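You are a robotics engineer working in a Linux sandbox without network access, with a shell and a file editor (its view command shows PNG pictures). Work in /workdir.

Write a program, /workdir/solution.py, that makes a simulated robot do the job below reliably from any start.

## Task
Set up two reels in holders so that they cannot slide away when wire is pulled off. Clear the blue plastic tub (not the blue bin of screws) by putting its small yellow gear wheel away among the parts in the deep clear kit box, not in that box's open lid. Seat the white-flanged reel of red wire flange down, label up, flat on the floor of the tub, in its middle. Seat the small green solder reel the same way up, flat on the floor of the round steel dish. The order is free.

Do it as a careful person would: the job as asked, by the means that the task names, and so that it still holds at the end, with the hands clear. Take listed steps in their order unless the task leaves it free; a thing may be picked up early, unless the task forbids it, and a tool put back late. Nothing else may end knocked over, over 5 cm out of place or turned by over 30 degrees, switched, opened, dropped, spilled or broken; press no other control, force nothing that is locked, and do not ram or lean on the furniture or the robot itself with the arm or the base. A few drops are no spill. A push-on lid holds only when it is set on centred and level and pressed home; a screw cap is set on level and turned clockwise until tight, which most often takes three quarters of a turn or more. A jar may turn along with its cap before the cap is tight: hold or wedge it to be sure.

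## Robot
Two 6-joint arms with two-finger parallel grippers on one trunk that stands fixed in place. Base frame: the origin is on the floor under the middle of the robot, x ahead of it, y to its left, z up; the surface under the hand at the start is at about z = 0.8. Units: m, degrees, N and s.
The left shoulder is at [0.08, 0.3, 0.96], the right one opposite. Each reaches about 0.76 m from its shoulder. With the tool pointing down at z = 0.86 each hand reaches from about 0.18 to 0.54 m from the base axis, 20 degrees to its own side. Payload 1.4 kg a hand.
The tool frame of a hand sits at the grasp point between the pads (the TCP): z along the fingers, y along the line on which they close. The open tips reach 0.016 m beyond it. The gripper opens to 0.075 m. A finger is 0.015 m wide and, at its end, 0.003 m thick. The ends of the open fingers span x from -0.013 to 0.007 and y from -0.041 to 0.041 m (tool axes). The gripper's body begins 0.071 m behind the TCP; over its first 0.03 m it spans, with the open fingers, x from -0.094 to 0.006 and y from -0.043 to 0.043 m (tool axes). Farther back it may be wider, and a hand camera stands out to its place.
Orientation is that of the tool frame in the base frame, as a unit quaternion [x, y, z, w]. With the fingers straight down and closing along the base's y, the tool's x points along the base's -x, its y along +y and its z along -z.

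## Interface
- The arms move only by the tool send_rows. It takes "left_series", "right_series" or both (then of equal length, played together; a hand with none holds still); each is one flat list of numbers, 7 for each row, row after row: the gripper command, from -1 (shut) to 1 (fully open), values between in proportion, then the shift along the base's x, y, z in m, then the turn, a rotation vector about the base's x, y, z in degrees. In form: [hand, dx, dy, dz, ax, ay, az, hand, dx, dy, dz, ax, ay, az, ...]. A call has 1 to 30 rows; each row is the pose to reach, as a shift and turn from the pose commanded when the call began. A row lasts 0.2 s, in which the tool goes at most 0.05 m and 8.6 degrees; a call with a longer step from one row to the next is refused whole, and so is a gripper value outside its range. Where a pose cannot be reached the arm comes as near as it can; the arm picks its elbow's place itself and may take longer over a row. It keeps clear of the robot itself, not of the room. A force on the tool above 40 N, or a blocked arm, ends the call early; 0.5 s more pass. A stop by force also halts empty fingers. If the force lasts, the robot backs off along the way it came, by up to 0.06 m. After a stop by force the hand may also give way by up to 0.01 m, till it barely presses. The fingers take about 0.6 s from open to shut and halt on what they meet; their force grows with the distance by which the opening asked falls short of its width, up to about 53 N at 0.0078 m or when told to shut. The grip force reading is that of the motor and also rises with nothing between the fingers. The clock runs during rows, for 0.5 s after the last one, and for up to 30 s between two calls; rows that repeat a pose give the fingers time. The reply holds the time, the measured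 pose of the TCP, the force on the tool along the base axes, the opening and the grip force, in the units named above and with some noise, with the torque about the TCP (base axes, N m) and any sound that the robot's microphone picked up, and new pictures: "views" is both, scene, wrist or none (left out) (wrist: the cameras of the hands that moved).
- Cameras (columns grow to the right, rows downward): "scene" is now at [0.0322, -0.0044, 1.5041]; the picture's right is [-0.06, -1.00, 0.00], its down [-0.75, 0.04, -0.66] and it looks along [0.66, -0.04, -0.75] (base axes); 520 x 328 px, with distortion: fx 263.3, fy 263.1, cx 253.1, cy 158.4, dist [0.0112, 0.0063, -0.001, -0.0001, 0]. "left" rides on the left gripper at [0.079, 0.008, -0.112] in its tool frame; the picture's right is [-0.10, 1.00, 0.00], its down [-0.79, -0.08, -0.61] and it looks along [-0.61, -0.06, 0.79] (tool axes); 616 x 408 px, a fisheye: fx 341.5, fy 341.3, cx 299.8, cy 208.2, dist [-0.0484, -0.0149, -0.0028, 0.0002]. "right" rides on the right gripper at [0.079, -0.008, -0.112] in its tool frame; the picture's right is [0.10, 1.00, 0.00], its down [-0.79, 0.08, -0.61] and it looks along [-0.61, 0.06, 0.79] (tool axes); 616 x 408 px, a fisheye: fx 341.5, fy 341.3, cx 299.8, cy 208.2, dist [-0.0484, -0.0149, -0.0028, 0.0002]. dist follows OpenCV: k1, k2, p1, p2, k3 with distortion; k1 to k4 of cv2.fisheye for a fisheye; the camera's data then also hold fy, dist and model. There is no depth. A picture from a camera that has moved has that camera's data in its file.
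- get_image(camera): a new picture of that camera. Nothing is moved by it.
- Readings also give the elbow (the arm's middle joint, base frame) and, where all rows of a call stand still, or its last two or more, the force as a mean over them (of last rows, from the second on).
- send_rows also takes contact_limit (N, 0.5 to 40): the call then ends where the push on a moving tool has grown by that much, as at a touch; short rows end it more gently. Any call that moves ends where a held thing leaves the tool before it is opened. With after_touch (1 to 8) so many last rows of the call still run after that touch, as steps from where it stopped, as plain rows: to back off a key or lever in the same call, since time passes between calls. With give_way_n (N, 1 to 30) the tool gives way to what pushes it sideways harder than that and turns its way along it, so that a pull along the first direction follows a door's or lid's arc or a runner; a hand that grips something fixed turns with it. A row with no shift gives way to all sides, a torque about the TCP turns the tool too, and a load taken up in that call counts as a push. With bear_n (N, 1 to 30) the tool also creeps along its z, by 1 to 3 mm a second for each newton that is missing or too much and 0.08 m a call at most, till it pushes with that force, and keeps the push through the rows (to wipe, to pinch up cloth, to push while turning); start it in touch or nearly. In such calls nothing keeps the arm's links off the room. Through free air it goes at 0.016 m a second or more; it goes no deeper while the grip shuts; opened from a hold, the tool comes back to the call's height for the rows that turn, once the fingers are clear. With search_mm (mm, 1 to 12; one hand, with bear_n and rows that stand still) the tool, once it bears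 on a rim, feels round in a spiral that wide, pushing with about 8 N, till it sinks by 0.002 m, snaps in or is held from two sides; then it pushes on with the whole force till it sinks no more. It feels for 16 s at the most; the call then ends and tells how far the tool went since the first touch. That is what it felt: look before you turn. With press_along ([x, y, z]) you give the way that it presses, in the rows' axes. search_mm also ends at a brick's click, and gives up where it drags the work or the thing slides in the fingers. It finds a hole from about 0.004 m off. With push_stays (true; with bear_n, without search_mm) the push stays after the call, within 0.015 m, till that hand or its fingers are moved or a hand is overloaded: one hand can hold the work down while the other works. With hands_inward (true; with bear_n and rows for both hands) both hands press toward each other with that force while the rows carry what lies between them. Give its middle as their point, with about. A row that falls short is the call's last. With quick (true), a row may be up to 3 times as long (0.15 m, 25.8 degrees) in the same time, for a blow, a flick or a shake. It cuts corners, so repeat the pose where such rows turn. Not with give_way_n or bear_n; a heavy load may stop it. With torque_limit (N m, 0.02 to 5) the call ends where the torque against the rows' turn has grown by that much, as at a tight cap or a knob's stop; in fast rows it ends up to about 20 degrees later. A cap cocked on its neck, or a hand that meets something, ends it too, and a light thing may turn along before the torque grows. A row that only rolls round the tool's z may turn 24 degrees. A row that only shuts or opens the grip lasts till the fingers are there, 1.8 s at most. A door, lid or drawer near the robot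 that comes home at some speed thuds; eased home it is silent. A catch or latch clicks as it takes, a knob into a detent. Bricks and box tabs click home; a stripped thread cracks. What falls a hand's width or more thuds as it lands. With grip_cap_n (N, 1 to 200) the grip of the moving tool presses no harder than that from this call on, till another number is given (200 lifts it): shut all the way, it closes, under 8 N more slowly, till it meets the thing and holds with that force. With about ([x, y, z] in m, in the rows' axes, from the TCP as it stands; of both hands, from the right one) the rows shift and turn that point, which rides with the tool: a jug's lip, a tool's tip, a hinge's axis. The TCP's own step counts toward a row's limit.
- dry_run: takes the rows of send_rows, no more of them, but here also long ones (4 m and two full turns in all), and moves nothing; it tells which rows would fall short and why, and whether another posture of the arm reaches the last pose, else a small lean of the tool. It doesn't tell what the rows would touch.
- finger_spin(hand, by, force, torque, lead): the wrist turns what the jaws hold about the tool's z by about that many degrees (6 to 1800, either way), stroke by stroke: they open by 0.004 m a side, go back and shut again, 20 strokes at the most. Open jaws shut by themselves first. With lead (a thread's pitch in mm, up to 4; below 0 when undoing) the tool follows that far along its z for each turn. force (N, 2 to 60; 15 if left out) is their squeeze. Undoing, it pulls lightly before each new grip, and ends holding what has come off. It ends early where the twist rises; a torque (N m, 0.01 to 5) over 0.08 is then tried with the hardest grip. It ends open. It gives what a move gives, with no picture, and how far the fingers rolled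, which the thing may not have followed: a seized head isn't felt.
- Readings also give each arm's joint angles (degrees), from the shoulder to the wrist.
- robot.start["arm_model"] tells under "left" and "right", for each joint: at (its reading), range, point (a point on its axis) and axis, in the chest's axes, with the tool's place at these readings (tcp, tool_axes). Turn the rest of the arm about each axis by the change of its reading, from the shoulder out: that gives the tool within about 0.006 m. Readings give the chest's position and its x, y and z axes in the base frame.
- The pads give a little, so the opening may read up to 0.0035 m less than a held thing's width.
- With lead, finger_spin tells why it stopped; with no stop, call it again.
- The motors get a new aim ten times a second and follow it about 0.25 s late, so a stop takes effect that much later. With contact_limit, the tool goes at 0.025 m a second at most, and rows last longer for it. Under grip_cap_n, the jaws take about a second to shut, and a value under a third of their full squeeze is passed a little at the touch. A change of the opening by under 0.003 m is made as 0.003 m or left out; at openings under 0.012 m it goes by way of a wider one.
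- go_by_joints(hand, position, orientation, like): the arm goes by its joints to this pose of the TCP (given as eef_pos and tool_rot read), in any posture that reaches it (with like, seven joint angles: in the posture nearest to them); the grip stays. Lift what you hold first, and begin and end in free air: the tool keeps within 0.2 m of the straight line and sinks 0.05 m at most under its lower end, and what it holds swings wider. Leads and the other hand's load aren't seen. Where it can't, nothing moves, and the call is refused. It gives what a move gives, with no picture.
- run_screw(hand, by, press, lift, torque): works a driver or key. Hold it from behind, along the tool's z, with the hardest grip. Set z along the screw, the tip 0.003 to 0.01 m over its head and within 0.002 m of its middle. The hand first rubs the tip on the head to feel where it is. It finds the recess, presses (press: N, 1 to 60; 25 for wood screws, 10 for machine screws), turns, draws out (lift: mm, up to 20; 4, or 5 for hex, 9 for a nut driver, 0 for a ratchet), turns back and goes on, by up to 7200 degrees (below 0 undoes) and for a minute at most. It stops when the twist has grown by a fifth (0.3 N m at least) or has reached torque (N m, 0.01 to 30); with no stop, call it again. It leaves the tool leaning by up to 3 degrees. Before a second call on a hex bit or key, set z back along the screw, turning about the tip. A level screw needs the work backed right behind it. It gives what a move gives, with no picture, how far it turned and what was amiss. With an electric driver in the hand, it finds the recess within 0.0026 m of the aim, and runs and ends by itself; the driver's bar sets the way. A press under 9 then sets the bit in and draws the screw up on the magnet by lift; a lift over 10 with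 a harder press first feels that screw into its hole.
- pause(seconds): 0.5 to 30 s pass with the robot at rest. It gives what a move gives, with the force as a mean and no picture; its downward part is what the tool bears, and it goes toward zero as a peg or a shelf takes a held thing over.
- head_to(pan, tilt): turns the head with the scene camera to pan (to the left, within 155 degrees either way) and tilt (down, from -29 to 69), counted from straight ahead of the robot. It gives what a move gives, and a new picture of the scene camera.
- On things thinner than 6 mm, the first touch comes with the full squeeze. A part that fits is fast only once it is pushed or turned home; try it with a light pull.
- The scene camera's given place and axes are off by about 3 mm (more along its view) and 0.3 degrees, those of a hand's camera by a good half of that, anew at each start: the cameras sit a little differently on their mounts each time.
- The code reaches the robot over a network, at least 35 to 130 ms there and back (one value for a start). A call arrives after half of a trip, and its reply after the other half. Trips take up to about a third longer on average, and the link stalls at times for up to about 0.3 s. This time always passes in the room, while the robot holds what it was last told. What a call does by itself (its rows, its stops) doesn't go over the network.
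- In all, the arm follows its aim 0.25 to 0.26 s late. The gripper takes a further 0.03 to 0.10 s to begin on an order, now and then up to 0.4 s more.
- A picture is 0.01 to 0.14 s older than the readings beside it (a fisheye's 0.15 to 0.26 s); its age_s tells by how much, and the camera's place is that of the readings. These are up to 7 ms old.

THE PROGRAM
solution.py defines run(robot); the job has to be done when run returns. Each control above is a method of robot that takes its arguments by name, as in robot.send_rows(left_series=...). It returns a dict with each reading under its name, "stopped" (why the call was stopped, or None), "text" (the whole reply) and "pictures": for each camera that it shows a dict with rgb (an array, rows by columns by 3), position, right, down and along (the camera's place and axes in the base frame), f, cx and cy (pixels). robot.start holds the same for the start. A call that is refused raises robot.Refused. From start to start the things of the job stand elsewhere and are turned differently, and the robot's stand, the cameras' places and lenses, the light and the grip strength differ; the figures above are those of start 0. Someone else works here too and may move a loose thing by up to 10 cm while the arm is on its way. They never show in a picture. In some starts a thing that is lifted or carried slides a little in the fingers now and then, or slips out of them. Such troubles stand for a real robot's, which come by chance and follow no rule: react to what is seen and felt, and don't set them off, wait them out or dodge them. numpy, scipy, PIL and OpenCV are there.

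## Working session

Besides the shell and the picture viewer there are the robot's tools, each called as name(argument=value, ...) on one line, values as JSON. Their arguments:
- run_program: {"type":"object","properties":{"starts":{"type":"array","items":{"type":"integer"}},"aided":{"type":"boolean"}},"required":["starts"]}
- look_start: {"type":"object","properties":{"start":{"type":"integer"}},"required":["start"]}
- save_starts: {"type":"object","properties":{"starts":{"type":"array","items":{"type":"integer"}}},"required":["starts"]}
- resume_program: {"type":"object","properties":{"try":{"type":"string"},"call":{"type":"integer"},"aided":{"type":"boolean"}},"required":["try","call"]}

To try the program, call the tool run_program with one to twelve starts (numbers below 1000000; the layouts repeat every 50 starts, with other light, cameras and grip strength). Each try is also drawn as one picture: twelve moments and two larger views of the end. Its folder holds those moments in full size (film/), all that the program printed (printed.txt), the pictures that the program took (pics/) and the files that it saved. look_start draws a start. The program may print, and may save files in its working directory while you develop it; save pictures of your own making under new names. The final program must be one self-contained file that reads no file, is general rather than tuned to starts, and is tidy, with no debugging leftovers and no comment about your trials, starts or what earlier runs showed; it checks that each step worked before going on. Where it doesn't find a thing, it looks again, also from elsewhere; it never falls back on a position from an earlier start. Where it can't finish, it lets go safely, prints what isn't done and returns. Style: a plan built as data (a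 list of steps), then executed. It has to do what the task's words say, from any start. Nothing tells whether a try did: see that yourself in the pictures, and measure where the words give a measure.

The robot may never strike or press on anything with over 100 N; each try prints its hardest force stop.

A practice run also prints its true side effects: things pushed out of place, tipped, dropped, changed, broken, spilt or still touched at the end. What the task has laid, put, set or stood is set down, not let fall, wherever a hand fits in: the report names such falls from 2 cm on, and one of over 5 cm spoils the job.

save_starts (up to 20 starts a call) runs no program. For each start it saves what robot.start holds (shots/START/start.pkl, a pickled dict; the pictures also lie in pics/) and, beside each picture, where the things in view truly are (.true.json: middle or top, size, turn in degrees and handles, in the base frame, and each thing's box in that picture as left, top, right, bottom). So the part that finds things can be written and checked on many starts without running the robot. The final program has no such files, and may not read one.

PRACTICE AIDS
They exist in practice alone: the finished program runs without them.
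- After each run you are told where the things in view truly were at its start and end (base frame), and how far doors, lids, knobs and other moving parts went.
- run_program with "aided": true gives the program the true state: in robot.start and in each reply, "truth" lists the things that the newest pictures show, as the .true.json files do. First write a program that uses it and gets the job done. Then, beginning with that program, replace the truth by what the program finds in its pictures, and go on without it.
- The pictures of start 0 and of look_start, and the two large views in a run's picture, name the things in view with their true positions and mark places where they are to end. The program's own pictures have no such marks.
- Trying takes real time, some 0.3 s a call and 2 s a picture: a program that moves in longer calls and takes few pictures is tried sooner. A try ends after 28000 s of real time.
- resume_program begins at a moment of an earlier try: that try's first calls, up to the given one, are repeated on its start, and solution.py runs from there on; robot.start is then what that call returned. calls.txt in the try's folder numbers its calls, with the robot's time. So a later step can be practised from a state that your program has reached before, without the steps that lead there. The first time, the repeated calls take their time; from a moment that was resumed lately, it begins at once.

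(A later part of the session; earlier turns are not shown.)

```bash
cd /workdir && cat sol/4_job.py
```

```text
# --------------------------------------------------------------------- steps

@dataclass(frozen=True)
class Step:
    """Take a thing and set it down in a holder."""
    what: str
    kind: Kind
    holder: Kind
    spot: tuple         # where its foot is to be, in the holder's axes
    leeway: float       # how far from there it may end
    over: float         # how high above the spot it clears the holder
    pinch: float        # the height at which the fingers take it
    depth: float        # where that lies along the tool's z
    opening: float      # of the fingers around it
    flat: bool = True   # whether it goes down on a flat floor, or else among other things
    lean: float = 0.0   # of its axis as it is let go there

    def grasp(self, thing, axes):
        """Where the TCP is to be to take the thing with these tool axes; the tips stay above its foot."""
        place = thing.world([0, 0, self.pinch]) - axes @ [-0.002, 0, self.depth] + UP * 0.004 * (thing.lean > 40)
        tips = place + axes @ [0.0055, 0, 0.016]
        return place + thing.up * np.maximum(0, -thing.local(tips)[..., 2:])

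    def release(self, holder, load, axes):
        """Where the TCP is to be when the held thing rests on the spot."""
        return holder.world(self.spot) + UP * resting_height(self.kind, axes @ load.up)[..., None] - axes @ load.middle

    def levelled(self, axes, load):
        """Tool axes near the given ones in which the held thing has the lean that is due."""
        up = axes @ load.up
        return swing(up, leaning(np.degrees(np.arctan2(up[1], up[0])), self.lean)) @ axes if self.flat else axes

    def holds(self, thing, holder, doubt=0.0):
        """Whether a thing, as seen, is where this step is to bring it."""
        off = holder.local(thing.foot) - self.spot
        if not self.flat:
            return holder.covers(thing.foot, doubt - 0.012) and off[2] < 0.025
        return np.hypot(*off[:2]) < self.leeway + doubt and abs(off[2]) < 0.009 and thing.lean < 6


def pose_cost(hand, terrain, places, axes, gap, rise):
    """How awkward tool poses are, together with those that much above them."""
    points = places[:, None] + hand_points(gap) @ axes.transpose(0, 2, 1)
    bulk = places[:, None] + np.hstack([BACK @ axes.transpose(0, 2, 1), (axes @ hand.arm.hinge)[:, None] + WRIST])
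    touching = np.maximum(0, -np.c_[terrain.room(points, 0.002), terrain.room(bulk, 0.03)].min(axis=1) - 0.001)
    close = sum(ramp(terrain.room(points, margin), 0.008, -0.004).sum(axis=1) for margin in (0.006, 0.012, 0.02))
    return (hand.strain(places, axes) + hand.strain(places + UP * rise, axes) + hand.wariness(places, axes)
            + 1000 * touching + 0.05 * close + 0.3 * terrain.risk(points).sum(axis=1))


def best_release(hand, step, holder, load, terrain):
    """The cost and the tool axes of the best way to set a held thing down."""
    heading = hand.arm.heading(holder.world(step.spot))
    if step.flat:
        start = step.levelled(tool_axes(heading, 20), load)
        axes = turn(np.arange(-180, 180, 5)[:, None] * UP) @ start
        cost = 10 * (axes @ load.up @ turn(UP * heading)[:, 0]) ** 2     # a lying reel is best left crosswise
    else:
        axes = tool_axes(*grid(heading + np.arange(-60, 61, 10), np.arange(20, 71, 5), np.arange(-90, 91, 15)))
        cost = 6 * (1 - (axes @ load.up)[:, 2])
    cost = cost + pose_cost(hand, terrain, step.release(holder, load, axes), axes, step.opening, 0.7 * step.over)
    return cost.min(), axes[cost.argmin()]


def best_grasp(hand, step, thing, holder, terrain):
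    """The cost and the tool axes of the best way to take a thing, with setting it down in mind."""
    options = []
    for tilt in range(-60 if step.holder is BARE else 10, 61, 5):
        axes = swing(UP, thing.up) @ tool_axes(hand.arm.heading(thing.foot) + np.arange(-180, 180, 5), tilt)
        places = step.grasp(thing, axes)
        cost = (pose_cost(hand, terrain, places, axes, step.opening, 0.04) + ((abs(tilt) - 15) / 20) ** 2
                + (axes[:, 2, 1] / 0.25) ** 2 + ((1 + axes[:, 2, 2]) / 0.4) ** 2)
        if thing.kind in REELS:
            cost += 4 * terrain.screens(thing.middle, places + axes @ hand.camera[0])
        if not hand.parked:
            cost += 0.05 * np.linalg.norm(turn_between(hand.axes, axes), axis=1)
        best = cost.argmin()
        load = replace(thing, foot=(thing.foot - places[best]) @ axes[best], axes=axes[best].T @ thing.axes)
        later = best_release(hand, step, holder, load, terrain)[0] if step.flat else 0
        options.append((cost[best] + later, axes[best]))
    return cheapest(options)


def best_drag(hand, thing, terrain):
    """The cost and the tool axes of the best way to put the shut fingertips on top of a thing."""
    heading, tilt = grid(hand.arm.heading(thing.foot) + np.arange(-90, 91, 10), np.arange(10, 46, 5))
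    axes = tool_axes(heading, tilt)
    cost = pose_cost(hand, terrain, thing.world(HUB) - axes @ TIPS, axes, 0, 0.03) + ((tilt - 10) / 20) ** 2
    return cost.min(), axes[cost.argmin()]


def best_peek(hand, place, side, askance, distance, terrain):
    """The cost, the TCP and the tool axes of the best way to look at a place, so many degrees off one of its sides."""
    axes = tool_axes(*grid(np.arange(-180, 180, 15), np.arange(0, 61, 10), np.arange(-180, 180, 15)))
    eye, sight = hand.camera[0], hand.camera[1] @ unit([0, -0.25, 1])
    amiss = abs(np.degrees(np.arccos(np.clip(-axes @ sight @ side, -1, 1))) - askance)
    axes, amiss = axes[amiss < 16], amiss[amiss < 16]
    places = place - axes @ (eye + distance * sight)
    cost = pose_cost(hand, terrain, places, axes, OPEN, 0) + (amiss / 10) ** 2 + 3 * ramp((axes @ sight)[:, 2], -0.6, -0.2)
    return cost.min(), places[cost.argmin()], axes[cost.argmin()]


def cheapest(options):
    """The option with the least cost, which is its first item."""
    return min(options, key=lambda option: option[0])


class Bench:
    """What has been seen on the bench."""

    def __init__(self):
        self.things, self.clutter = {}, None

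    def __getitem__(self, kind):
        return self.things[kind]

    def terrain(self, without=None):
        return Terrain([thing for kind, thing in self.things.items() if kind is not without], self.clutter)

    def holder_at(self, place, margin=0.0):
        """The holder that stands at a place, if any."""
        return next((self[kind] for kind in FLOORS if kind in self.things and self[kind].covers(place, margin)), None)

    def is_free(self, step):
        """Whether no other thing is seen in a step's holder."""
        return not any(kind in LOOSE and kind is not step.kind and self[step.holder].covers(thing.foot)
                       for kind, thing in self.things.items() if step.holder in self.things)

    def bare_spot(self, near):
        """A place not far from another that is well within reach and clear of all things."""
        places = np.c_[tuple(grid(np.arange(0.35, 0.5, 0.01), np.arange(-0.3, 0.31, 0.01), [TABLE]))]
        worth = np.minimum(self.terrain().bareness(places), 0.1) - 0.1 * np.linalg.norm(places - near, axis=1)
        return Thing(BARE, places[worth.argmax()])

    def add(self, thing):
        """Enter a thing that the head may have taken for clutter."""
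        self.things[thing.kind] = thing
        row, column = Terrain.cells(thing.middle)
        cv2.circle(self.clutter, (int(column), int(row)), int((thing.kind.size[0] / 2 + 0.035) / Terrain.STEP), 0, -1)

    def locate(self, view, kind, around, span, last=None):
        """The best match for a thing within a span around a place, or None."""
        if kind is DISH:
            return find_dish(view, around, span)
        if kind is BOX and view.fisheye and last:
            box = refine(view, last)
            return box if box.score > 0.62 else best_of([box] + [refine(view, b) for b in shiftings(view, last, 0.012)])
        if kind in FIXTURES:
            return best_of(matches(view, kind, last.foot[2] if last else TABLE, around, span, last))
        solid = Terrain([self[fixed] for fixed in (SUPPLY, BOX) if fixed in self.things])
        found = [thing for thing in matches(view, kind, TABLE, around, span, last) if solid.room(thing.foot, 0) > -0.025]
        for holder in (self[fixed] for fixed in FLOORS if fixed in self.things):
            if holder.covers(around, span) and (holder.kind is not BOX or kind is GEAR):
                inside = matches(view.into(holder), kind, holder.foot[2] + FLOORS[holder.kind], holder.foot,
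                                 max(holder.kind.size) / 2, last if last and holder.covers(last.middle) else None)
                inside = best_of([thing for thing in inside if holder.covers(thing.middle)])
                if inside:
                    found = [inside] + [thing for thing in found if not holder.covers(thing.middle, 0.01)]
        return best_of([thing for thing in found if apart(thing.foot, around) < span])

    def scan(self, view, before):
        """Take from a view of the head camera the things that aren't known yet."""
        for kind in FIXTURES + LOOSE:
            if kind not in self.things:
                last = before.get(kind)
                thing = self.locate(view, kind, (0.3, 0.0, TABLE), 0.65 if kind in FIXTURES else 0.56, last)
                if thing:
                    self.things[kind] = thing
        if self.clutter is None:
            view.hide([thing.world(np.vstack([points, points * [1, 1, 0]]))
                       for thing in self.things.values() for points in thing.kind.solids], 2)
            self.clutter = Terrain.clutter_in(view)


class Job:
    """The robot at work."""
    HEAD_POSES = ((0, 54), (-25, 50), (25, 50), (0, 66))
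    TOO_AWKWARD = 25
    TRIES = 5
    OVERLOOK = 0.022    # how high above a holder's rim a camera has to be to see what is in it

    def __init__(self, robot):
        self.robot, self.bench = robot, Bench()
        self.hands = [Hand(robot, side) for side in ("left", "right")]
        self.last_seen = {}
        self.origin = None      # the tool's pose in which the held thing was taken
        self.lifted = set()     # the things that were picked up and not set down since

    # ---- looking

    def survey(self, needed):
        """Find the things with the head camera, from several head poses if those needed don't show."""
        self.clear_hands()
        self.last_seen.update(self.bench.things)
        self.bench = Bench()
        for pan, tilt in self.HEAD_POSES:
            view = View(self.robot.head_to(pan=pan, tilt=tilt)["pictures"]["scene"])
            view.hide([hand.hull() for hand in self.hands], 2)
            self.bench.scan(view, self.last_seen)
            if all(kind in self.bench.things for kind in needed):
                return

    def peek(self, place, sides, askance, distance):
        """Aim the better hand's camera at a place, so many degrees off one of some sides. Gives the hand."""
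        terrain = self.bench.terrain()
        cost, tcp, axes, hand = cheapest((*best_peek(hand, place, side, askance, distance, terrain), hand)
                                         for hand in self.hands for side in sides)
        if cost > self.TOO_AWKWARD:
            raise Stuck("no hand can get a look")
        self.clear_hands(but=hand)
        hand.opening = OPEN
        hand.travel(tcp, axes, terrain)
        return hand

    def search(self, kind):
        """Look for a thing with the hands' cameras: where it was seen, in the holders, all over the bench."""
        places = [things[kind].foot for things in (self.bench.things, self.last_seen) if kind in things]
        places += [self.bench[holder].foot for holder in FLOORS if holder in self.bench.things and kind in LOOSE]
        places += [(x, y, TABLE) for x in (0.38, 0.58) for y in (0, -0.28, 0.28)]
        for place in places:
            with suppress(Stuck):
                hand = self.peek(at_height(place, TABLE), [UP], 0 if kind is GEAR else 35, 0.26)
                view, holder = hand.look(), self.bench.holder_at(place)
                if holder and holder.kind is not kind:
                    self.see(hand, view, holder.kind)
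                thing = self.bench.locate(hand.align(view), kind, place, 0.18)
                if thing:
                    return self.bench.add(thing)
        raise Stuck(f"the {kind.name} is nowhere to be seen")

    def find(self, *kinds):
        for kind in kinds:
            if kind not in self.bench.things:
                self.search(kind)

    def see(self, hand, view, kind, upright=False):
        """Find a thing again in a hand's view; one that is known to stand upright tells how the tool truly lies."""
        last = self.bench[kind]
        thing = self.bench.locate(view, kind, last.foot, 0.14, last)
        if not thing:
            raise hand.held_back(f"the {kind.name} doesn't show in the {hand.side} hand's camera")
        if thing.up @ last.up < 0:
            thing = thing.flipped()
        self.bench.things[kind] = hand.level_by(thing) if upright or kind is TUB else thing
        return self.bench[kind]

    def see_fallen(self, view, kind, holder):
        """Follow a reel that leans or lies, and with it its holder, which may not show from low down."""
        last = self.bench[kind]
        reel = tracked(view.into(holder), last)
        if reel.support < 0.35:
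            return head_on(view, last)      # a plain flange alone is hard to tell
        self.bench.things[kind] = reel
        if holder:
            self.bench.things[holder.kind] = replace(holder, foot=holder.foot + reel.middle - last.middle)
        return True

    def see_loose(self, hand, kind):
        """Look at a thing that lies on the bench or in a holder."""
        view, last = hand.look(), self.bench[kind]
        holder = self.bench.holder_at(last.middle, kind.size[0] / 2)
        if kind in REELS and last.lean > 10 and self.see_fallen(view, kind, holder):
            return self.bench[kind]
        if holder:
            now = self.see(hand, view.without([last.world(kind.solids[0])]), holder.kind)
            view = hand.align(view)
            last = self.bench.things[kind] = replace(last, foot=last.foot + now.foot - holder.foot)
            if kind is GEAR and now.kind is TUB and hidden(view.into(now), last):
                return last
        thing = self.see(hand, view, kind, upright=not holder and kind is not GEAR)
        if kind is GEAR or thing.lean < 3:
            self.bench.things[kind] = replace(thing, axes=np.eye(3))
        return self.bench[kind]

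    def inspect(self, kind):
        """Look a reel's flange in the face. Gives the reel with the labelled flange as its top."""
        reel = self.bench[kind]
        hand = self.peek(reel.middle, [up for up in (reel.up, -reel.up) if up[2] > -0.4], 42, 0.2)
        reel = self.see_loose(hand, kind)
        view = hand.look().into(self.bench.holder_at(reel.middle))
        reel = reel if (view.eye - reel.middle) @ reel.up > 0 else reel.flipped()
        return reel if label_shows(view, reel) else reel.flipped()

    def see_held(self, hand, view):
        """Find how the held thing lies in the fingers; it may have slid or tipped in them."""
        def match(start):
            return fit(view, start, FAR_TO_NEAR, lean=8, rise=0.006, slide=0.006)

        held = match(hand.held)
        if held.kind in REELS and held.support < 0.4:
            starts = shiftings(view, hand.held, 0.008) + leanings(hand.held, 20)
            held = max([held, *map(match, starts)], key=lambda thing: thing.support)
        if held.score > 0.6 * held.kind.sure:
            hand.hold(held)
        self.last_seen[held.kind] = hand.held

    def see_holder(self, hand, kind):
        """Look at the held thing and at the holder under it."""
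        view = hand.look()
        self.see_held(hand, view.into(self.bench[kind]))
        if kind is not BARE:
            self.see(hand, view.without([hand.held.world(hand.load.kind.solids[0])], 3), kind)
        return self.bench[kind]

    # ---- moving things

    def clear_hands(self, but=None):
        for hand in 2 * self.hands:     # a hand that is stopped on its way gets a second go
            if hand is not but:
                with suppress(Stuck):
                    hand.park(self.bench.terrain())

    def approach(self, step):
        """Bring the better hand over the thing, following it if it moves. Gives the hand and its axes."""
        hands = self.hands
        for _ in range(7):
            thing, terrain = self.bench[step.kind], self.bench.terrain(step.kind)
            tub = self.bench.holder_at(thing.foot)
            cornered = step.kind is GEAR and tub and tub.kind is TUB and not tub.covers(thing.foot, -0.028)
            cost, axes, hand = cheapest((*(best_drag(hand, thing, terrain) if cornered else
                                           best_grasp(hand, step, thing, self.bench[step.holder], terrain)), hand)
                                        for hand in hands)
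            if cost > self.TOO_AWKWARD:
                raise Stuck(f"no hand can get at the {step.kind.name}")
            self.clear_hands(but=hand)
            hand.opening = 0 if cornered else step.opening
            hover = hand.within_reach(step.grasp(thing, axes) + UP * 0.06 - 0.008 * unit(axes[:, 2] * [1, 1, 0]), axes)
            arrived = len(hands) == 1 and apart(hover, hand.place) < 0.03
            if arrived and np.linalg.norm(turn_between(hand.axes, axes)) < 15:
                if not cornered:
                    return hand, axes
                self.drag(hand, step.kind, axes, tub.foot)
            else:
                hand.travel(hover, axes, self.bench.terrain())
            self.see_loose(hand, step.kind)
            hands = [hand]
        raise Stuck(f"the {step.kind.name} doesn't stay where it can be taken")

    def drag(self, hand, kind, axes, goal):
        """Press the shut fingertips lightly on a thing and draw it to a place."""
        hand.set_opening(0)
        thing = self.bench[kind]
        way = at_height(goal - thing.foot, 0)
        touch = thing.world(HUB) + 0.003 * unit(way) - axes @ TIPS
        hand.settle(touch + UP * 0.03, axes, (0.002, 0.001, 0.006))
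        hand.creep(touch + UP * 0.005, axes)
        hand.touch_down(0.009)
        hand.creep(hand.place + way, axes, bearing=True)
        self.bench.things[kind] = replace(thing, foot=thing.foot + way)
        hand.rise(touch[2] + 0.04)

    def straddle(self, hand, step, axes):
        """Line the open fingers up over the thing and lower them around it."""
        slack = (step.opening - step.kind.size[0]) / 2
        thing, above = self.bench[step.kind], unit(UP - axes[2, 1] * axes[:, 1])

        def miss():
            nonlocal thing
            last, thing = thing, self.see_loose(hand, step.kind)
            if apart(last.foot, thing.foot) > 0.012:
                raise Moved(f"the {step.kind.name} has moved")
            return step.grasp(thing, axes) - hand.place

        for _ in range(5):
            hand.settle(step.grasp(thing, axes) + above * 0.03, axes, (0.003, 0.25 * slack, 0.005))
            if abs(miss() @ axes[:, 1]) < 0.35 * slack:
                break
        last_bit = 0.005 if step.kind is GEAR else 0.0
        for _ in range(4):
            free = hand.creep(step.grasp(thing, axes) + UP * last_bit, axes)
            off = miss()
            if abs(off @ axes[:, 1]) > slack + 0.001:
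                raise Moved(f"the {step.kind.name} isn't between the fingers")
            if off[2] > -last_bit - 0.003 and apart(off, (0, 0)) < 0.004:
                if last_bit:
                    hand.touch_down(0.003 - off[2])
                return
            if not free:
                break
        raise hand.held_back(f"the fingers don't go down around the {step.kind.name}")

    def pick(self, hand, step):
        """Shut the fingers on the thing, lift it a little and see how it is held."""
        hand.set_opening(0)
        if abs(hand.gap - step.kind.size[0]) > 0.006:
            hand.set_opening(step.opening)
            raise Stuck(f"the fingers missed the {step.kind.name}")
        thing = self.last_seen[step.kind] = self.bench.things.pop(step.kind)
        self.origin = hand.place, hand.axes
        self.lifted.add(step.kind)
        hand.hold(thing)
        hand.rise(hand.place[2] + 0.008)
        self.see_held(hand, hand.look().into(self.bench.holder_at(thing.middle)))

    def carry(self, hand, step):
        """Bring the held thing over its spot, following the holder if it moves. Gives the tool's axes."""
        for _ in range(4):
            holder, terrain = self.bench[step.holder], self.bench.terrain()
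            cost, axes = best_release(hand, step, holder, hand.load, terrain)
            if cost > self.TOO_AWKWARD:
                raise Stuck(f"the hand can't get at the {step.holder.name}")
            hand.travel(step.release(holder, hand.load, axes) + UP * step.over, axes, terrain)
            hand.rise(hand.place[2] + holder.top[2] + self.OVERLOOK - hand.eye[2])
            if apart(self.see_holder(hand, step.holder).foot, holder.foot) < 0.02:
                return best_release(hand, step, self.bench[step.holder], hand.load, self.bench.terrain())[1]
        raise Stuck(f"the {step.holder.name} keeps moving")

    def put(self, hand, step, axes):
        """Lower the held thing onto its spot, looking on the way, till it rests there."""
        def goal(rise):
            place = step.release(self.bench[step.holder], hand.load, axes) + UP * rise
            return hand.within_reach(place - hand.drift * (rise < 0.02), axes)

        def look():
            if hand.eye[2] > self.bench[step.holder].top[2] + self.OVERLOOK:
                self.see_holder(hand, step.holder)

        within, play = 0.25 * step.leeway, 0.008 if step.flat and step.holder is not BARE else 0.02
        for rise in (step.over - 0.006, 0.009):
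            for _ in range(4):
                axes = step.levelled(axes, hand.load)
                if rise < 0.02 and hand.place[2] > goal(rise)[2] + 0.008:
                    if not hand.creep(goal(rise), axes):
                        break
                else:
                    hand.settle(goal(rise), axes, (within, within, 0.004))
                look()
                askew = np.linalg.norm(turn_between(hand.axes, step.levelled(hand.axes, hand.load)))
                if not step.flat or (apart(goal(rise), hand.place) < 1.5 * within and askew < 2.5):
                    break
        hand.touch_down(hand.place[2] - goal(0)[2] + 0.75 * play)
        look()
        if hand.place[2] - goal(0)[2] > play:
            raise Stuck(f"the {step.kind.name} doesn't go down into the {step.holder.name}")

    def let_go(self, hand, step):
        """Open the fingers around the thing that has been set down and lift them clear."""
        self.bench.things[step.kind], hand.load = hand.held, None
        self.lifted.discard(step.kind)
        hand.set_opening(step.opening)
        hand.rise(hand.place[2] + 0.035)
        hand.rise(hand.place[2] + self.bench[step.holder].top[2] + 2.5 * self.OVERLOOK - hand.eye[2])

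    def check(self, hand, step):
        """Make sure that the thing rests where it should: with the hand's camera, else from elsewhere."""
        try:
            self.see_loose(hand, step.kind)
        except Stuck:
            self.survey((step.kind, step.holder))
            self.find(step.holder, step.kind)
        if not step.holds(self.bench[step.kind], self.bench[step.holder]):
            raise Stuck(f"the {step.kind.name} didn't come to rest in its place")

    def put_back(self, hand, step):
        """Set the held thing down where it was taken."""
        place, axes = self.origin
        hand.travel(place + UP * 0.04, axes, self.bench.terrain())
        hand.settle(place + UP * 0.04, axes, (0.002, 0.002, 0.005))
        hand.creep(place + UP * 0.006, axes)
        hand.touch_down(hand.place[2] - place[2] + 0.004)
        self.let_go(hand, step)

    def transfer(self, step):
        """Take the thing to its spot, unless a close look shows that it has been set down there. Gives the hand."""
        for _ in range(3):
            hand, axes = self.approach(step)
            if step.kind not in self.lifted and step.holds(self.bench[step.kind], self.bench[step.holder]):
                return hand
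            try:
                self.straddle(hand, step, axes)
            except Moved:
                hand.rise(self.bench[step.kind].top[2] + 0.05)
                continue
            self.pick(hand, step)
            self.put(hand, step, self.carry(hand, step))
            self.let_go(hand, step)
            return hand
        raise Stuck(f"the {step.kind.name} keeps moving")

    def set_right(self, step):
        """Stand a reel that has fallen over label up on the bare bench; if need be, lay it down handily first."""
        def cost(errand, reel):
            return min(best_grasp(hand, errand, reel, self.bench[BARE], self.bench.terrain(step.kind))[0]
                       for hand in self.hands)

        stand = replace(step, holder=BARE, spot=(0, 0, 0), leeway=0.02, over=0.03, lean=8)
        lay = replace(stand, lean=80)
        for _ in range(4):
            reel = self.bench.things[step.kind] = self.inspect(step.kind)
            if reel.lean < 40:
                return
            self.bench.things[BARE] = self.bench.bare_spot(reel.middle)
            _, errand, self.bench.things[step.kind] = cheapest(
                (cost(errand, way) + 8 * (errand is lay), errand, way)
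                for errand, way in ((stand, reel), (lay, reel), (lay, reel.flipped())))
            self.transfer(errand)
        raise Stuck(f"the {step.kind.name} doesn't stay on its flange")

    # ---- the plan

    def carry_out(self, step, again):
        """One try at a step. After a mishap the thing may be anywhere and any way up."""
        self.find(step.holder, step.kind)
        if not step.flat and step.holds(self.bench[step.kind], self.bench[step.holder]):
            return
        if again:
            self.search(step.kind)
            if step.kind in REELS:
                self.set_right(step)
        self.check(self.transfer(step), step)

    def recover(self, step):
        """Leave both hands empty and clear of all things after a try that failed."""
        for hand in self.hands:
            with suppress(Stuck):
                if hand.load:
                    self.put_back(hand, step)
            with suppress(Stuck):
                if hand.load:
                    hand.touch_down(0.04)
                    self.let_go(hand, step)
            with suppress(Stuck):
                hand.rise(TABLE + 0.13)

    def still_holds(self, step):
        """Whether nothing that the head sees speaks against a step that was done."""
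        thing, holder = self.bench.things.get(step.kind), self.bench.things.get(step.holder)
        return not (thing and holder) or thing.score < 0.62 or step.holds(thing, holder, doubt=0.012)

    def work(self, plan):
        """Try the steps till all are done and still hold. Gives those that aren't done, with the reason."""
        due, tries = {step: "not begun" for step in plan}, {step: 0 for step in plan}
        while True:
            self.survey([step.holder for step in plan] + [step.kind for step in due])
            due.update({step: "it didn't stay there" for step in plan if step not in due and not self.still_holds(step)})
            ready = [step for step in plan if step in due and tries[step] < self.TRIES and self.bench.is_free(step)]
            if not ready:
                return due
            step = ready[0]
            tries[step] += 1
            try:
                self.carry_out(step, again=tries[step] > 1)
                del due[step]
            except Stuck as trouble:
                print(f"{step.what}, try {tries[step]}: {trouble}")
                due[step] = str(trouble)
                self.recover(step)


PLAN = [
    Step("gear wheel in the kit box", GEAR, BOX, spot=(-0.042, -0.033, BOX_FLOOR), leeway=0.012, over=0.034,
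         pinch=0.002, depth=0.016, opening=0.038, flat=False),
    Step("wire reel in the tub", WIRE, TUB, spot=(0, 0, TUB_FLOOR), leeway=0.005, over=0.044,
         pinch=0.0436, depth=-0.002, opening=OPEN),
    Step("solder reel in the dish", SOLDER, DISH, spot=(0, 0, DISH_FLOOR), leeway=0.012, over=0.028,
         pinch=0.0255, depth=-0.002, opening=0.064),
]


def run(robot):
    undone = Job(robot).work(PLAN)
    for step, reason in undone.items():
        print(f"not done: {step.what} ({reason})")
    if not undone:
        print("all done")
```

```bash
cd /workdir && cat sol/1_shapes.py sol/3_arm.py
```

```text
"""Clear the gear wheel out of the tub and seat two reels in their holders.

Things are found by fitting simple coloured shapes to the pictures: roughly
with the head camera, then exactly, relative to the fingers, with the camera
of the hand that works. The job itself is the list PLAN at the end.
"""
from contextlib import suppress
from copy import copy
from dataclasses import dataclass, field, replace

import cv2
import numpy as np
from scipy.spatial.transform import Rotation

TABLE = 0.8
UP = np.array([0.0, 0.0, 1.0])


# ------------------------------------------------------------------ geometry

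def unit(v):
    v = np.asarray(v, float)
    return v / (np.linalg.norm(v, axis=-1, keepdims=True) + 1e-12)


def turn(vector):
    """Rotation matrix of a rotation vector in degrees."""
    return Rotation.from_rotvec(vector, degrees=True).as_matrix()


def turn_between(a, b):
    """Rotation vector (degrees) that takes orientation a to b."""
    return Rotation.from_matrix(b @ a.T).as_rotvec(degrees=True)


def swing(a, b):
    """The least rotation that takes direction a to direction b."""
    axis = np.cross(a, b)
    return turn(unit(axis) * np.degrees(np.arctan2(np.linalg.norm(axis), np.dot(a, b))))


def leaning(heading, lean):
    """The direction that leans from straight up toward a heading."""
    return turn(UP * heading) @ turn([0, lean, 0]) @ UP


def apart(a, b):
    """Distance of two places, seen from above."""
    return float(np.hypot(a[0] - b[0], a[1] - b[1]))


def at_height(place, z):
    return np.array([place[0], place[1], z])


def ramp(x, zero, one):
    return np.clip((x - zero) / (one - zero), 0.0, 1.0)


def grid(*ranges):
    return [values.ravel() for values in np.meshgrid(*ranges)]


def cylinder(radius, *heights, count=40):
    a = np.linspace(0, 2 * np.pi, count, endpoint=False)
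    return np.vstack([np.c_[radius * np.cos(a), radius * np.sin(a), np.full(count, z)] for z in heights])


def block(length, width, *heights, corner=0.0005, at=(0.0, 0.0), yaw=0.0, pitch=0.0):
    """Corners of a block with rounded upright edges."""
    a = np.radians([quarter + k for quarter in (0, 90, 180, 270) for k in (1, 30, 60, 89)])
    way = np.c_[np.cos(a), np.sin(a)]
    outline = np.sign(way) * [length / 2 - corner, width / 2 - corner] + corner * way
    middle = np.mean(heights)
    points = np.vstack([np.c_[outline, np.full(16, z - middle)] for z in heights])
    return points @ (turn(UP * yaw) @ turn([pitch, 0, 0])).T + [at[0], at[1], middle]


def cord(radius, *places):
    """The straight pieces of a cord that runs through some places."""
    ball = radius * np.vstack([np.eye(3), -np.eye(3)])
    return [np.vstack([ball + a, ball + b]) for a, b in zip(places, places[1:])]


# -------------------------------------------------------------------- things

@dataclass(frozen=True, eq=False)
class Kind:
    """The shape of a thing, with its foot at the origin."""
    name: str
    size: tuple             # length, width, height
    parts: tuple            # what is seen of it: convex parts as (colour, points)
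    marks: tuple = ()       # colours to know it by; the first is searched for
    solids: tuple = ()      # what a hand may hit: convex plateaus, the later on or within the earlier
    period: float = 0.0     # turn after which it looks the same; 0 for a round thing
    sure: float = 0.4       # least score at which it counts as seen


@dataclass
class Thing:
    """A thing of some kind at some place."""
    kind: Kind
    foot: np.ndarray
    axes: np.ndarray = field(default_factory=lambda: np.eye(3))
    score: float = 0.0      # how well its colours were seen
    support: float = 0.0    # how well its borders were

    def world(self, points):
        return np.asarray(points) @ self.axes.T + self.foot

    def local(self, points):
        return (np.asarray(points) - self.foot) @ self.axes

    @property
    def up(self):
        return self.axes[:, 2]

    @property
    def top(self):
        return self.world([0, 0, self.kind.size[2]])

    @property
    def middle(self):
        return self.world([0, 0, self.kind.size[2] / 2])

    @property
    def lean(self):
        return float(np.degrees(np.arccos(np.clip(self.up[2], -1, 1))))

    def flipped(self):
        """The same reel with its other flange as the top."""
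        return replace(self, foot=self.top, axes=self.axes * [1, -1, -1])

    def covers(self, place, margin=0.0):
        """Whether a place lies within the thing's outline, seen from above."""
        x, y, _ = abs(self.local(place))
        length, width, _ = np.divide(self.kind.size, 2) + margin
        return bool(x < length and y < width if self.kind.period else np.hypot(x, y) < length)


def resting_height(kind, up):
    """How high above its lowest point a round thing has its middle, for a direction of its axis."""
    return abs(up[..., 2]) * kind.size[2] / 2 + np.linalg.norm(up[..., :2], axis=-1) * kind.size[0] / 2


def reel(name, radius, height, thick, wound, flange, wire, marks):
    parts = (("hole", cylinder(0.0057, -0.0002)),
             (flange, cylinder(radius, 0, thick)),
             (wire, cylinder(wound, thick, height - thick)),
             (flange, cylinder(radius, height - thick, height)),
             ("hole", cylinder(0.0057, height + 0.0002)))
    return Kind(name, (2 * radius, 2 * radius, height), parts, marks, (cylinder(radius, 0, height),))


TUB_FLOOR, DISH_FLOOR, BOX_FLOOR = 0.004, 0.014, 0.038
WIRE = reel("wire reel", 0.035, 0.045, 0.0028, 0.0292, "plain", "red", ("red", "hole"))
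SOLDER = reel("solder reel", 0.026, 0.0264, 0.0017, 0.0219, "green", "steel", ("green", "hole"))
GEAR = Kind("gear wheel", (0.026, 0.026, 0.006), (("yellow", cylinder(0.013, 0.0055, 0.006)),), ("yellow",),
            (cylinder(0.013, 0, 0.01),))
TUB = Kind("tub", (0.084, 0.1, 0.036),
           (("blue", np.vstack([block(0.0824, 0.0984, 0, corner=0.0065),
                                block(0.086, 0.102, 0.034, 0.036, corner=0.0065)])),
            ("inside", block(0.0792, 0.0952, 0.0361, corner=0.005))),
           ("blue",), (block(0.084, 0.1, 0.036, corner=0.0065), block(0.077, 0.093, TUB_FLOOR, corner=0.004)), period=180)
DISH = Kind("dish", (0.129, 0.129, 0.03), (), solids=(cylinder(0.065, 0.03), cylinder(0.055, DISH_FLOOR)), sure=0.28)
DISH_RINGS = ((0.0645, 0.029), (0.0545, DISH_FLOOR))    # radius and height of its rim and of its floor's edge
SERVO_LEAD = cord(0.0014, (-0.081, -0.0414, 0.0594), (-0.07, -0.0493, 0.0576), (-0.0646, -0.0655, 0.058),
                  (-0.0535, -0.0726, 0.0588), (-0.0365, -0.0794, 0.0607), (-0.015, -0.0848, 0.0652),
                  (0.0022, -0.0798, 0.0684), (0.018, -0.068, 0.0698))
BOX_PARTS = (("sky", block(0.041, 0.043, 0.052, at=(0.018, 0.031), yaw=13, pitch=16)),          # keypad
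             ("pink", block(0.042, 0.013, 0.044, at=(0.027, 0.001), yaw=13, pitch=16)),
             ("navy", block(0.023, 0.012, 0.038, 0.058, at=(0.001, -0.058), yaw=16)),           # servo
             ("red", block(0.026, 0.015, 0.038, 0.054, at=(-0.024, 0.043), yaw=10)),            # buzzer
             ("dark", block(0.016, 0.019, 0.038, 0.055, at=(-0.0105, 0.004), yaw=13)),          # relay
             ("dark", block(0.004, 0.035, 0.038, 0.064, at=(-0.069, 0.018))),                   # joystick
             ("dark", block(0.02, 0.021, 0.043, 0.061, at=(-0.056, 0.016), corner=0.004)),
             ("dark", block(0.014, 0.008, 0.0555, 0.0585, at=(-0.0894, -0.0403), yaw=10)),      # plug
             ("green", block(0.002, 0.0345, 0.038, 0.062, at=(-0.062, 0.072))),                 # circuit board
             *(("orange", piece) for piece in SERVO_LEAD))
BOX = Kind("kit box", (0.177, 0.218, 0.055), BOX_PARTS, ("sky", "navy", "red", "dark", "green", "orange"),
           (block(0.03, 0.13, 0.056, at=(-0.1, 0)), block(0.177, 0.218, 0.055), block(0.162, 0.204, BOX_FLOOR),
            block(0.17, 0.218, 0.055, at=(0.175, 0)), block(0.032, 0.014, 0.067, at=(0.001, -0.058), yaw=16),
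            *(points for _, points in BOX_PARTS)),
           period=360, sure=0.3)
SUPPLY = Kind("power supply", (0.131, 0.171, 0.129),
              (("plain", block(0.1, 0.171, 0, 0.129)), ("dark", block(0.001, 0.171, 0.002, 0.129, at=(-0.0505, 0)))),
              ("dark",), (block(0.14, 0.175, 0.129, at=(-0.002, 0)),), period=360, sure=0.55)
BARE = Kind("bare bench", (0.1, 0.1, 0.0), ())
FIXTURES, REELS, LOOSE = (SUPPLY, BOX, TUB, DISH), (WIRE, SOLDER), (WIRE, SOLDER, GEAR)
FLOORS = {TUB: TUB_FLOOR, DISH: DISH_FLOOR, BOX: BOX_FLOOR}
RIMS = {TUB: np.multiply(TUB.size, [[0.5, 0.5, 1], [-0.5, 0.5, 1], [-0.5, -0.5, 1], [0.5, -0.5, 1]]),
        DISH: cylinder(0.065, 0.03, count=16)}


def finger_tips(gap):
    """The ends of both fingers, in the tool's axes."""
    tip = np.array([[0.0055, 0, 0.016], [-0.005, 0, 0.016], [0.0055, 0.003, 0.016], [-0.005, 0.003, 0.016],
                    [-0.018, 0, -0.001], [0.006, 0, -0.001], [0.006, 0.008, -0.001]]) + [0, gap / 2 + 0.0003, 0]
    return Kind("fingers", (0.02, gap, 0.016), (("dark", tip), ("dark", tip * [1, -1, 1])), ("dark",))


def hand_parts(gap):
    """Convex parts that together cover what a hand's camera sees of the hand."""
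    tip = finger_tips(gap).parts[0][1]
    root = np.array([[x, gap / 2 + y, -0.055] for x in (-0.075, 0.006) for y in (0, 0.034)])
    finger = np.vstack([tip[4:], root])
    body = block(0.1, 0.15, -0.1, -0.052, at=(-0.044, 0))
    return [tip, finger, tip * [1, -1, 1], finger * [1, -1, 1], body]


# ---------------------------------------------------------------------- arms

OPEN = 0.075        # widest opening of a gripper
TIPS = np.array([0.0, 0.0, 0.017])
HUB = (0, 0, 0.01)
LOW_THINGS = 0.032  # height allowed for whatever else lies on the bench
STICTION = 0.032    # most that a command may run ahead of the tool before the joints give
BEARING = {"bear_n": 2, "press_along": [0, 0, -1]}


class Stuck(Exception):
    """A step can't go on the way it was begun."""


class Moved(Stuck):
    """A thing is no longer where the hand was going."""


def tool_axes(heading, tilt, roll=0.0):
    """Tool axes with the fingers tilted from straight down toward a heading; takes arrays too."""
    angles = np.stack(np.broadcast_arrays(heading, 180 - np.asarray(tilt, float), roll), axis=-1)
    return Rotation.from_euler("ZYZ", angles, degrees=True).as_matrix()


def hand_points(gap):
    """Points on the fingers, body and camera of a hand, in the tool's axes."""
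    sections = ((0.016, -0.005, 0.003), (0.008, -0.012, 0.005), (0, -0.018, 0.008), (-0.01, -0.028, 0.012),
                (-0.022, -0.04, 0.018), (-0.036, -0.055, 0.025), (-0.055, -0.075, 0.033))
    fingers = [(x, side * (gap / 2 + y), z) for z, back, thick in sections for x in (back, back / 2, 0.006)
               for y in (0, thick) for side in (-1, 1)]
    body = [(x, y, z) for x in (-0.094, -0.044, 0.006) for y in (-0.055, 0, 0.055) for z in (-0.07, -0.1, -0.16)]
    camera = [(x, y, z) for x in (0.03, 0.05, 0.072, 0.099) for y in (-0.022, 0, 0.022) for z in (-0.107, -0.135)]
    return np.array(fingers + body + camera)


BACK = np.c_[tuple(grid([-0.118, -0.1], np.linspace(-0.055, 0.055, 6), [-0.07, -0.09]))]     # of the gripper's body
WRIST = np.vstack([cylinder(radius, -0.045, count=12) for radius in (0.03, 0.075)])          # its underside


class Terrain:
    """A map of how high the known things stand, and of where unknown ones lie."""
    STEP, CORNER, SHAPE = 0.002, np.array([0.0, -0.7]), (700, 500)

    def __init__(self, things, clutter=None):
        self.heights, self.grown = np.full(self.SHAPE, TABLE, np.float32), {}
        self.clutter = np.zeros(self.SHAPE, np.float32) if clutter is None else clutter
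        for thing in things:
            own = np.zeros_like(self.heights)
            for points in thing.kind.solids:
                points = thing.world(points)
                outline = cv2.convexHull(np.int32((points[:, :2] - self.CORNER) / self.STEP * 16))
                cv2.fillConvexPoly(own, outline, float(points[:, 2].max()), shift=4)
            self.heights = np.maximum(self.heights, own)

    @classmethod
    def clutter_in(cls, view):
        rows, columns = np.indices(cls.SHAPE) * cls.STEP
        places = np.stack([columns + cls.CORNER[0], rows + cls.CORNER[1], np.full(cls.SHAPE, TABLE + 0.012)], axis=-1)
        return cv2.blur(cv2.dilate(litter(view, places), np.ones((5, 5))), (7, 7))

    @classmethod
    def cells(cls, points):
        cells = np.rint((points[..., :2] - cls.CORNER) / cls.STEP).astype(int)
        return np.clip(cells[..., 1], 0, cls.SHAPE[0] - 1), np.clip(cells[..., 0], 0, cls.SHAPE[1] - 1)

    def room(self, points, margin):
        """How high points are above all that stands within a margin around them."""
        if margin not in self.grown:
            size = 2 * round(margin / self.STEP) + 1
            self.grown[margin] = cv2.dilate(self.heights, cv2.getStructuringElement(cv2.MORPH_ELLIPSE, (size, size)))
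        return points[..., 2] - self.grown[margin][self.cells(points)]

    def screens(self, place, eyes):
        """Whether something stands between a place and each of some eyes."""
        return (self.room(place + np.linspace(0, 1, 25)[:, None, None] * (eyes - place), 0.002) < 0).any(axis=0)

    def bareness(self, points):
        """How far points are from all things, seen from above."""
        bare = (self.heights < TABLE + 0.001) & (self.clutter < 0.2)
        return cv2.distanceTransform(bare.astype(np.uint8), cv2.DIST_L2, 3)[self.cells(points)] * self.STEP

    def risk(self, points):
        """How likely points are to be inside an unknown thing."""
        return self.clutter[self.cells(points)] * ramp(points[..., 2] - TABLE, LOW_THINGS + 0.005, 0.015)


class Arm:
    """What an arm can reach, from the robot's own model of it."""

    def __init__(self, model, chest):
        base, shoulder, _, elbow, wrist, hinge, roller = np.array(model["point"]) + chest
        tcp, axes = np.array(model["tcp"]) + chest, np.array(model["tool_axes"]).T
        self.base = at_height(base, shoulder[2])
        self.ahead = apart(base, shoulder)
        self.upper, self.fore = np.linalg.norm(elbow - shoulder), np.linalg.norm(wrist - elbow)
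        self.most_nod = model["range"][4][1] - model["at"][4] + np.degrees(np.arccos(unit(wrist - elbow) @ axes[:, 2]))
        self.hinge = np.array([(roller - tcp) @ axes[:, 0], 0, (hinge - tcp) @ axes[:, 2]])
        self.drop = np.linalg.norm(tcp + axes @ self.hinge - wrist)

    def heading(self, place):
        return float(np.degrees(np.arctan2(place[1] - self.base[1], place[0] - self.base[0])))

    def posture(self, place, axes):
        """For tool poses: the length that the arm has to spare, and its wrist's nod, side bend and roll in degrees."""
        def dip(way):
            return np.arctan2(-way[..., 2], (way * out).sum(axis=-1))

        hinge = place + axes @ self.hinge - self.base
        out = unit(hinge * [1, 1, 0])
        side, along = np.cross(UP, out), axes[..., 2]
        bend = (along * side).sum(axis=-1)
        wrist = hinge - self.drop * unit(along - bend[..., None] * side) - self.ahead * out
        span = np.linalg.norm(wrist, axis=-1)
        fold = np.arccos(np.clip((self.fore ** 2 + span ** 2 - self.upper ** 2) / (2 * self.fore * span), -1, 1))
        roll = np.arctan2((axes[..., 0] * side).sum(axis=-1), (axes[..., 1] * side).sum(axis=-1))
        return self.upper + self.fore - span, *np.degrees([dip(along) - dip(wrist) - fold, np.arcsin(bend), roll])

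    def strain(self, place, axes):
        """A cost for tool poses: under 1 where they are easy, over 10 where they are out of reach."""
        spare, nod, bend, roll = self.posture(place, axes)
        return (ramp(spare, 0.04, 0.012) + 3 * ramp(spare, 0.018, 0.008) + np.maximum(0, 0.008 - spare) * 3000
                + (bend / 40) ** 2 + 0.5 * (roll / 90) ** 2 + np.maximum(0, abs(roll) - 100)
                + np.maximum(0, abs(bend) - 65) + 2 * np.maximum(0, nod - self.most_nod + 8))


class Hand:
    """One arm with its gripper and camera. Poses are the readings, corrected by what the camera has seen."""

    def __init__(self, robot, side):
        self.robot, self.side, self.reading = robot, side, robot.start
        self.arm = Arm(robot.start["arm_model"][side], np.array(robot.start["chest position"]))
        self.skew = np.eye(3)   # true tool axes in those that are read
        self.offsets = []       # where the camera has seen the fingers, from where they are due
        self.opening = OPEN
        self.load = None        # the held thing, in the tool's axes
        self.parked = False
        self.blocked = []       # poses from which the hand could not go on
        view = View(robot.start["pictures"][side])
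        self.calibrate(view)
        self.camera = self.mount(view)

    @property
    def place(self):
        return np.array(self.reading[self.side + "_eef_pos"])

    @property
    def read_axes(self):
        return Rotation.from_quat(self.reading[self.side + "_tool_rot"]).as_matrix()

    @property
    def axes(self):
        return self.read_axes @ self.skew

    @property
    def gap(self):
        return self.reading[self.side + "_finger_gap"]

    @property
    def eye(self):
        return self.place + self.axes @ self.camera[0]

    @property
    def drift(self):
        """How far the soft joints let the tool stray outward while it touches down."""
        return 0.002 * unit((self.place - self.arm.base) * [1, 1, 0])

    @property
    def held(self):
        return replace(self.load, foot=self.place + self.axes @ self.load.foot, axes=self.axes @ self.load.axes)

    def hold(self, thing):
        self.load = replace(thing, foot=(thing.foot - self.place) @ self.axes, axes=self.axes.T @ thing.axes)

    def send(self, poses, **options):
        """Play rows of (shift, turn). True if they ran to their end."""
        grip = float(np.clip(2 * self.opening / OPEN - 1, -1, 1))
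        rows = [float(value) for shift, rotation in poses for value in (grip, *shift, *rotation)]
        try:
            self.reading = self.robot.send_rows(**{self.side + "_series": rows}, **options)
        except self.robot.Refused as refusal:
            raise Stuck(f"a move of the {self.side} arm was refused: {refusal}") from refusal
        self.parked = False
        if self.load and self.gap < 0.6 * self.load.kind.size[0]:
            name, self.load = self.load.kind.name, None
            raise Stuck(f"the {name} slipped out of the fingers")
        return not self.reading["stopped"]

    def rest(self, rows=1, **options):
        self.send([(np.zeros(3), np.zeros(3))] * rows, **options)

    def set_opening(self, opening):
        self.opening = opening
        self.rest(3)

    def way_round(self, place, axes):
        """The turn to a pose: the short way, unless that would take the wrist past the end of its roll."""
        short = turn_between(self.axes, axes)
        if np.linalg.norm(short) < 100:
            return short
        return min((short, short - 360 * unit(short)),
                   key=lambda way: abs(self.arm.posture((self.place + place) / 2, turn(way / 2) @ self.axes)[3]))

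    def move(self, *places, axes, pace):
        """Go smoothly through the places, turning to the axes on the way to the first. True if nothing stopped it."""
        points = np.array([self.place, *places]) - self.place
        rotation = self.way_round(places[0], axes)
        counts = np.ceil(np.linalg.norm(np.diff(points, axis=0), axis=1) / pace).astype(int) + 1
        counts[0] = max(counts[0], np.ceil(np.linalg.norm(rotation) / 5))
        poses = [(points[leg] + (points[leg + 1] - points[leg]) * share, rotation * min(leg + share, 1))
                 for leg, count in enumerate(counts) for share in np.sin(np.arange(1, count + 1) / count * np.pi / 2) ** 2]
        while poses:
            (shift, turned), now, poses = poses[:30][-1], poses[:30], poses[30:]
            if not self.send(now):
                return False
            poses = [(s - shift, turn_between(turn(turned), turn(t))) for s, t in poses]
        return True

    def creep(self, place, axes, bearing=False):
        """Keep to a straight line by short steps, each making up for the last. False where the tool is held back.

        The joints stick for a while when they turn back, so a stall counts as a touch only once the tool was under way.
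        """
        start, way, length = self.place, unit(place - self.place), np.linalg.norm(place - self.place)
        upward = way[2] > 0.7
        stride, owed, allowed = 0.006, 0.0, STICTION * (2 if upward else 1)
        while (gone := (self.place - start) @ way) < length - 0.0015:
            step = min(stride, length - gone + 0.004 * upward)
            shift = (way * step + 0.6 * (start + way * gone - self.place)) * [1, 1, not bearing]
            rotation = 0.7 * turn_between(self.axes, axes)
            self.send([(shift, rotation / max(1, np.linalg.norm(rotation) / 4))], **(BEARING if bearing else {}))
            made = (self.place - start) @ way - gone
            stride, owed = (0.01, 0.0) if made > 0.7 * step else (0.006, owed + step - made)
            allowed = allowed if owed or upward else 0.014
            if owed > allowed:
                self.send([(-0.008 * way, np.zeros(3))])
                return False
        return True

    def strain(self, place, axes):
        return self.arm.strain(place, axes @ self.skew.T)

    def wariness(self, places, axes):
        """A cost for tool poses that are like one from which the hand could not go on."""
        return sum(10 * ramp(np.linalg.norm(places - place, axis=-1), 0.1, 0.05) * ramp((axes * then).sum(axis=(1, 2)), 2.7, 3)
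                   for place, then in self.blocked)

    def held_back(self, why):
        """Note that the hand can't go on from its pose; gives the trouble to raise."""
        self.blocked.append((self.place, self.axes))
        return Stuck(why)

    def within_reach(self, place, axes):
        """The place, drawn back toward the robot as far as is needed to reach it."""
        for _ in range(4):
            short = max(0.0, 0.01 - self.arm.posture(place, axes @ self.skew.T)[0])
            place = place - short * unit((place - self.arm.base) * [1, 1, 0])
        return place

    def settle(self, place, axes, within):
        """Line up with a pose nearby, then sink to it, till it is met within so much ahead, aside and up."""
        place, aside, owed = self.within_reach(place, axes), unit(axes[:, 1] * [1, 1, 0]), np.zeros(3)
        for _ in range(7):
            miss = abs(np.array([np.cross(aside, UP), aside, UP]) @ (place - self.place))
            askew = np.linalg.norm(turn_between(self.axes, axes))
            if (miss < within).all() and askew < 1.2:
                return
            if self.place[2] > place[2] + within[2] and apart(place, self.place) < 0.005 and askew < 4:
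                arrived = self.creep(place, axes)
            else:
                goal = at_height(place, max(place[2], self.place[2]))
                arrived = self.move(goal, axes=axes, pace=0.012)
                owed += goal - self.place
            if not arrived or np.linalg.norm(owed) > 1.5 * STICTION:
                self.move(self.place - owed / 2, axes=axes, pace=0.012)
                raise self.held_back(f"the {self.side} hand met something")

    def touch_down(self, most):
        """Sink by that much at most, till the hand or its load rests lightly on something."""
        self.rest(int(np.clip(4 + most / 0.0015, 4, 30)), **BEARING)

    def rise(self, z):
        """Go straight up to a height, or a little above it."""
        if z > self.place[2]:
            self.creep(self.within_reach(at_height(self.place, z), self.axes), self.axes)

    def travel(self, place, axes, terrain):
        """Go to a pose over the top of all that stands between."""
        place, start = self.within_reach(place, axes), self.place
        points = hand_points(self.gap)
        if self.load:
            points = np.vstack([points, self.load.world(self.load.kind.solids[0])])
        rotation, shares = self.way_round(place, axes), np.linspace(0, 1, 30)
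        swept = np.array([start + (place - start) * s + points @ (turn(rotation * s) @ self.axes).T for s in shares])
        room = np.minimum(terrain.room(swept, 0.016), swept[..., 2] - TABLE - LOW_THINGS).min(axis=1)
        needed = start[2] + (place[2] - start[2]) * shares + (0.011 if self.load else 0.025) - room
        for lift in np.arange(0, 0.2, 0.003):
            first, last = (max(z, min(start[2], place[2]) + lift) for z in (start[2], place[2]))
            if (first + (last - first) * shares >= needed).all():
                break
        if (start[2] - needed).min() < 0.02:
            self.rise(max(first, start[2] + 0.003))
        over = self.within_reach(at_height(place, last), axes)
        arrived = self.move(over, place, axes=axes, pace=0.022 if self.load else 0.03)
        if not arrived or np.linalg.norm(place - self.place) > STICTION:
            raise self.held_back(f"the {self.side} hand met something on its way")

    def park(self, terrain):
        """Take the hand aside, where it is clear of the work and out of the head camera's way."""
        if not self.parked:
            outward = np.sign(self.arm.base[1])
            self.travel(self.arm.base + [0.2, 0.12 * outward, 0.06], tool_axes(20 * outward, 10), terrain)
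            self.parked = True

    def hull(self):
        """Points around the hand and its wrist."""
        return self.place + np.vstack([hand_points(self.gap), block(0.1, 0.1, -0.26, at=(-0.044, 0))]) @ self.axes.T

    def calibrate(self, view):
        """Note where the camera sees the empty fingers."""
        tips = fit(view, Thing(finger_tips(self.gap), self.place, self.read_axes), (8, 5, 3, 2, 2), rise=0.002, slide=0.003)
        if tips.score > 0.4:
            self.offsets.append((tips.foot - self.place) @ self.read_axes)

    def mount(self, view):
        """The camera's place and axes in the tool's."""
        offset = np.median(self.offsets, axis=0) if self.offsets else 0
        return (view.eye - self.place) @ self.read_axes - offset, self.read_axes.T @ view.axes

    def look(self):
        """A view from the hand's camera, with the hand itself left out."""
        self.rest(1)
        view = View(self.robot.get_image(camera=self.side)["pictures"][self.side])
        if not self.load and self.gap > 0.03 and len(self.offsets) < 9:
            self.calibrate(view)
        self.camera = self.mount(view)
        self.align(view).hide([self.place + points @ self.axes.T for points in hand_parts(self.gap)])
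        return view

    def align(self, view):
        """Put the newest view where the hand's camera is now thought to be."""
        view.eye, view.axes = self.eye, self.axes @ self.camera[1]
        return view

    def level_by(self, thing):
        """Correct the tool's axes by a thing that stands upright; gives the thing as corrected."""
        righting = swing(thing.up, UP)
        skew = self.read_axes.T @ righting @ self.axes
        if np.linalg.norm(turn_between(np.eye(3), skew)) > 9:
            return thing
        self.skew = skew
        return replace(thing, foot=self.place + righting @ (thing.foot - self.place), axes=righting @ thing.axes)
```

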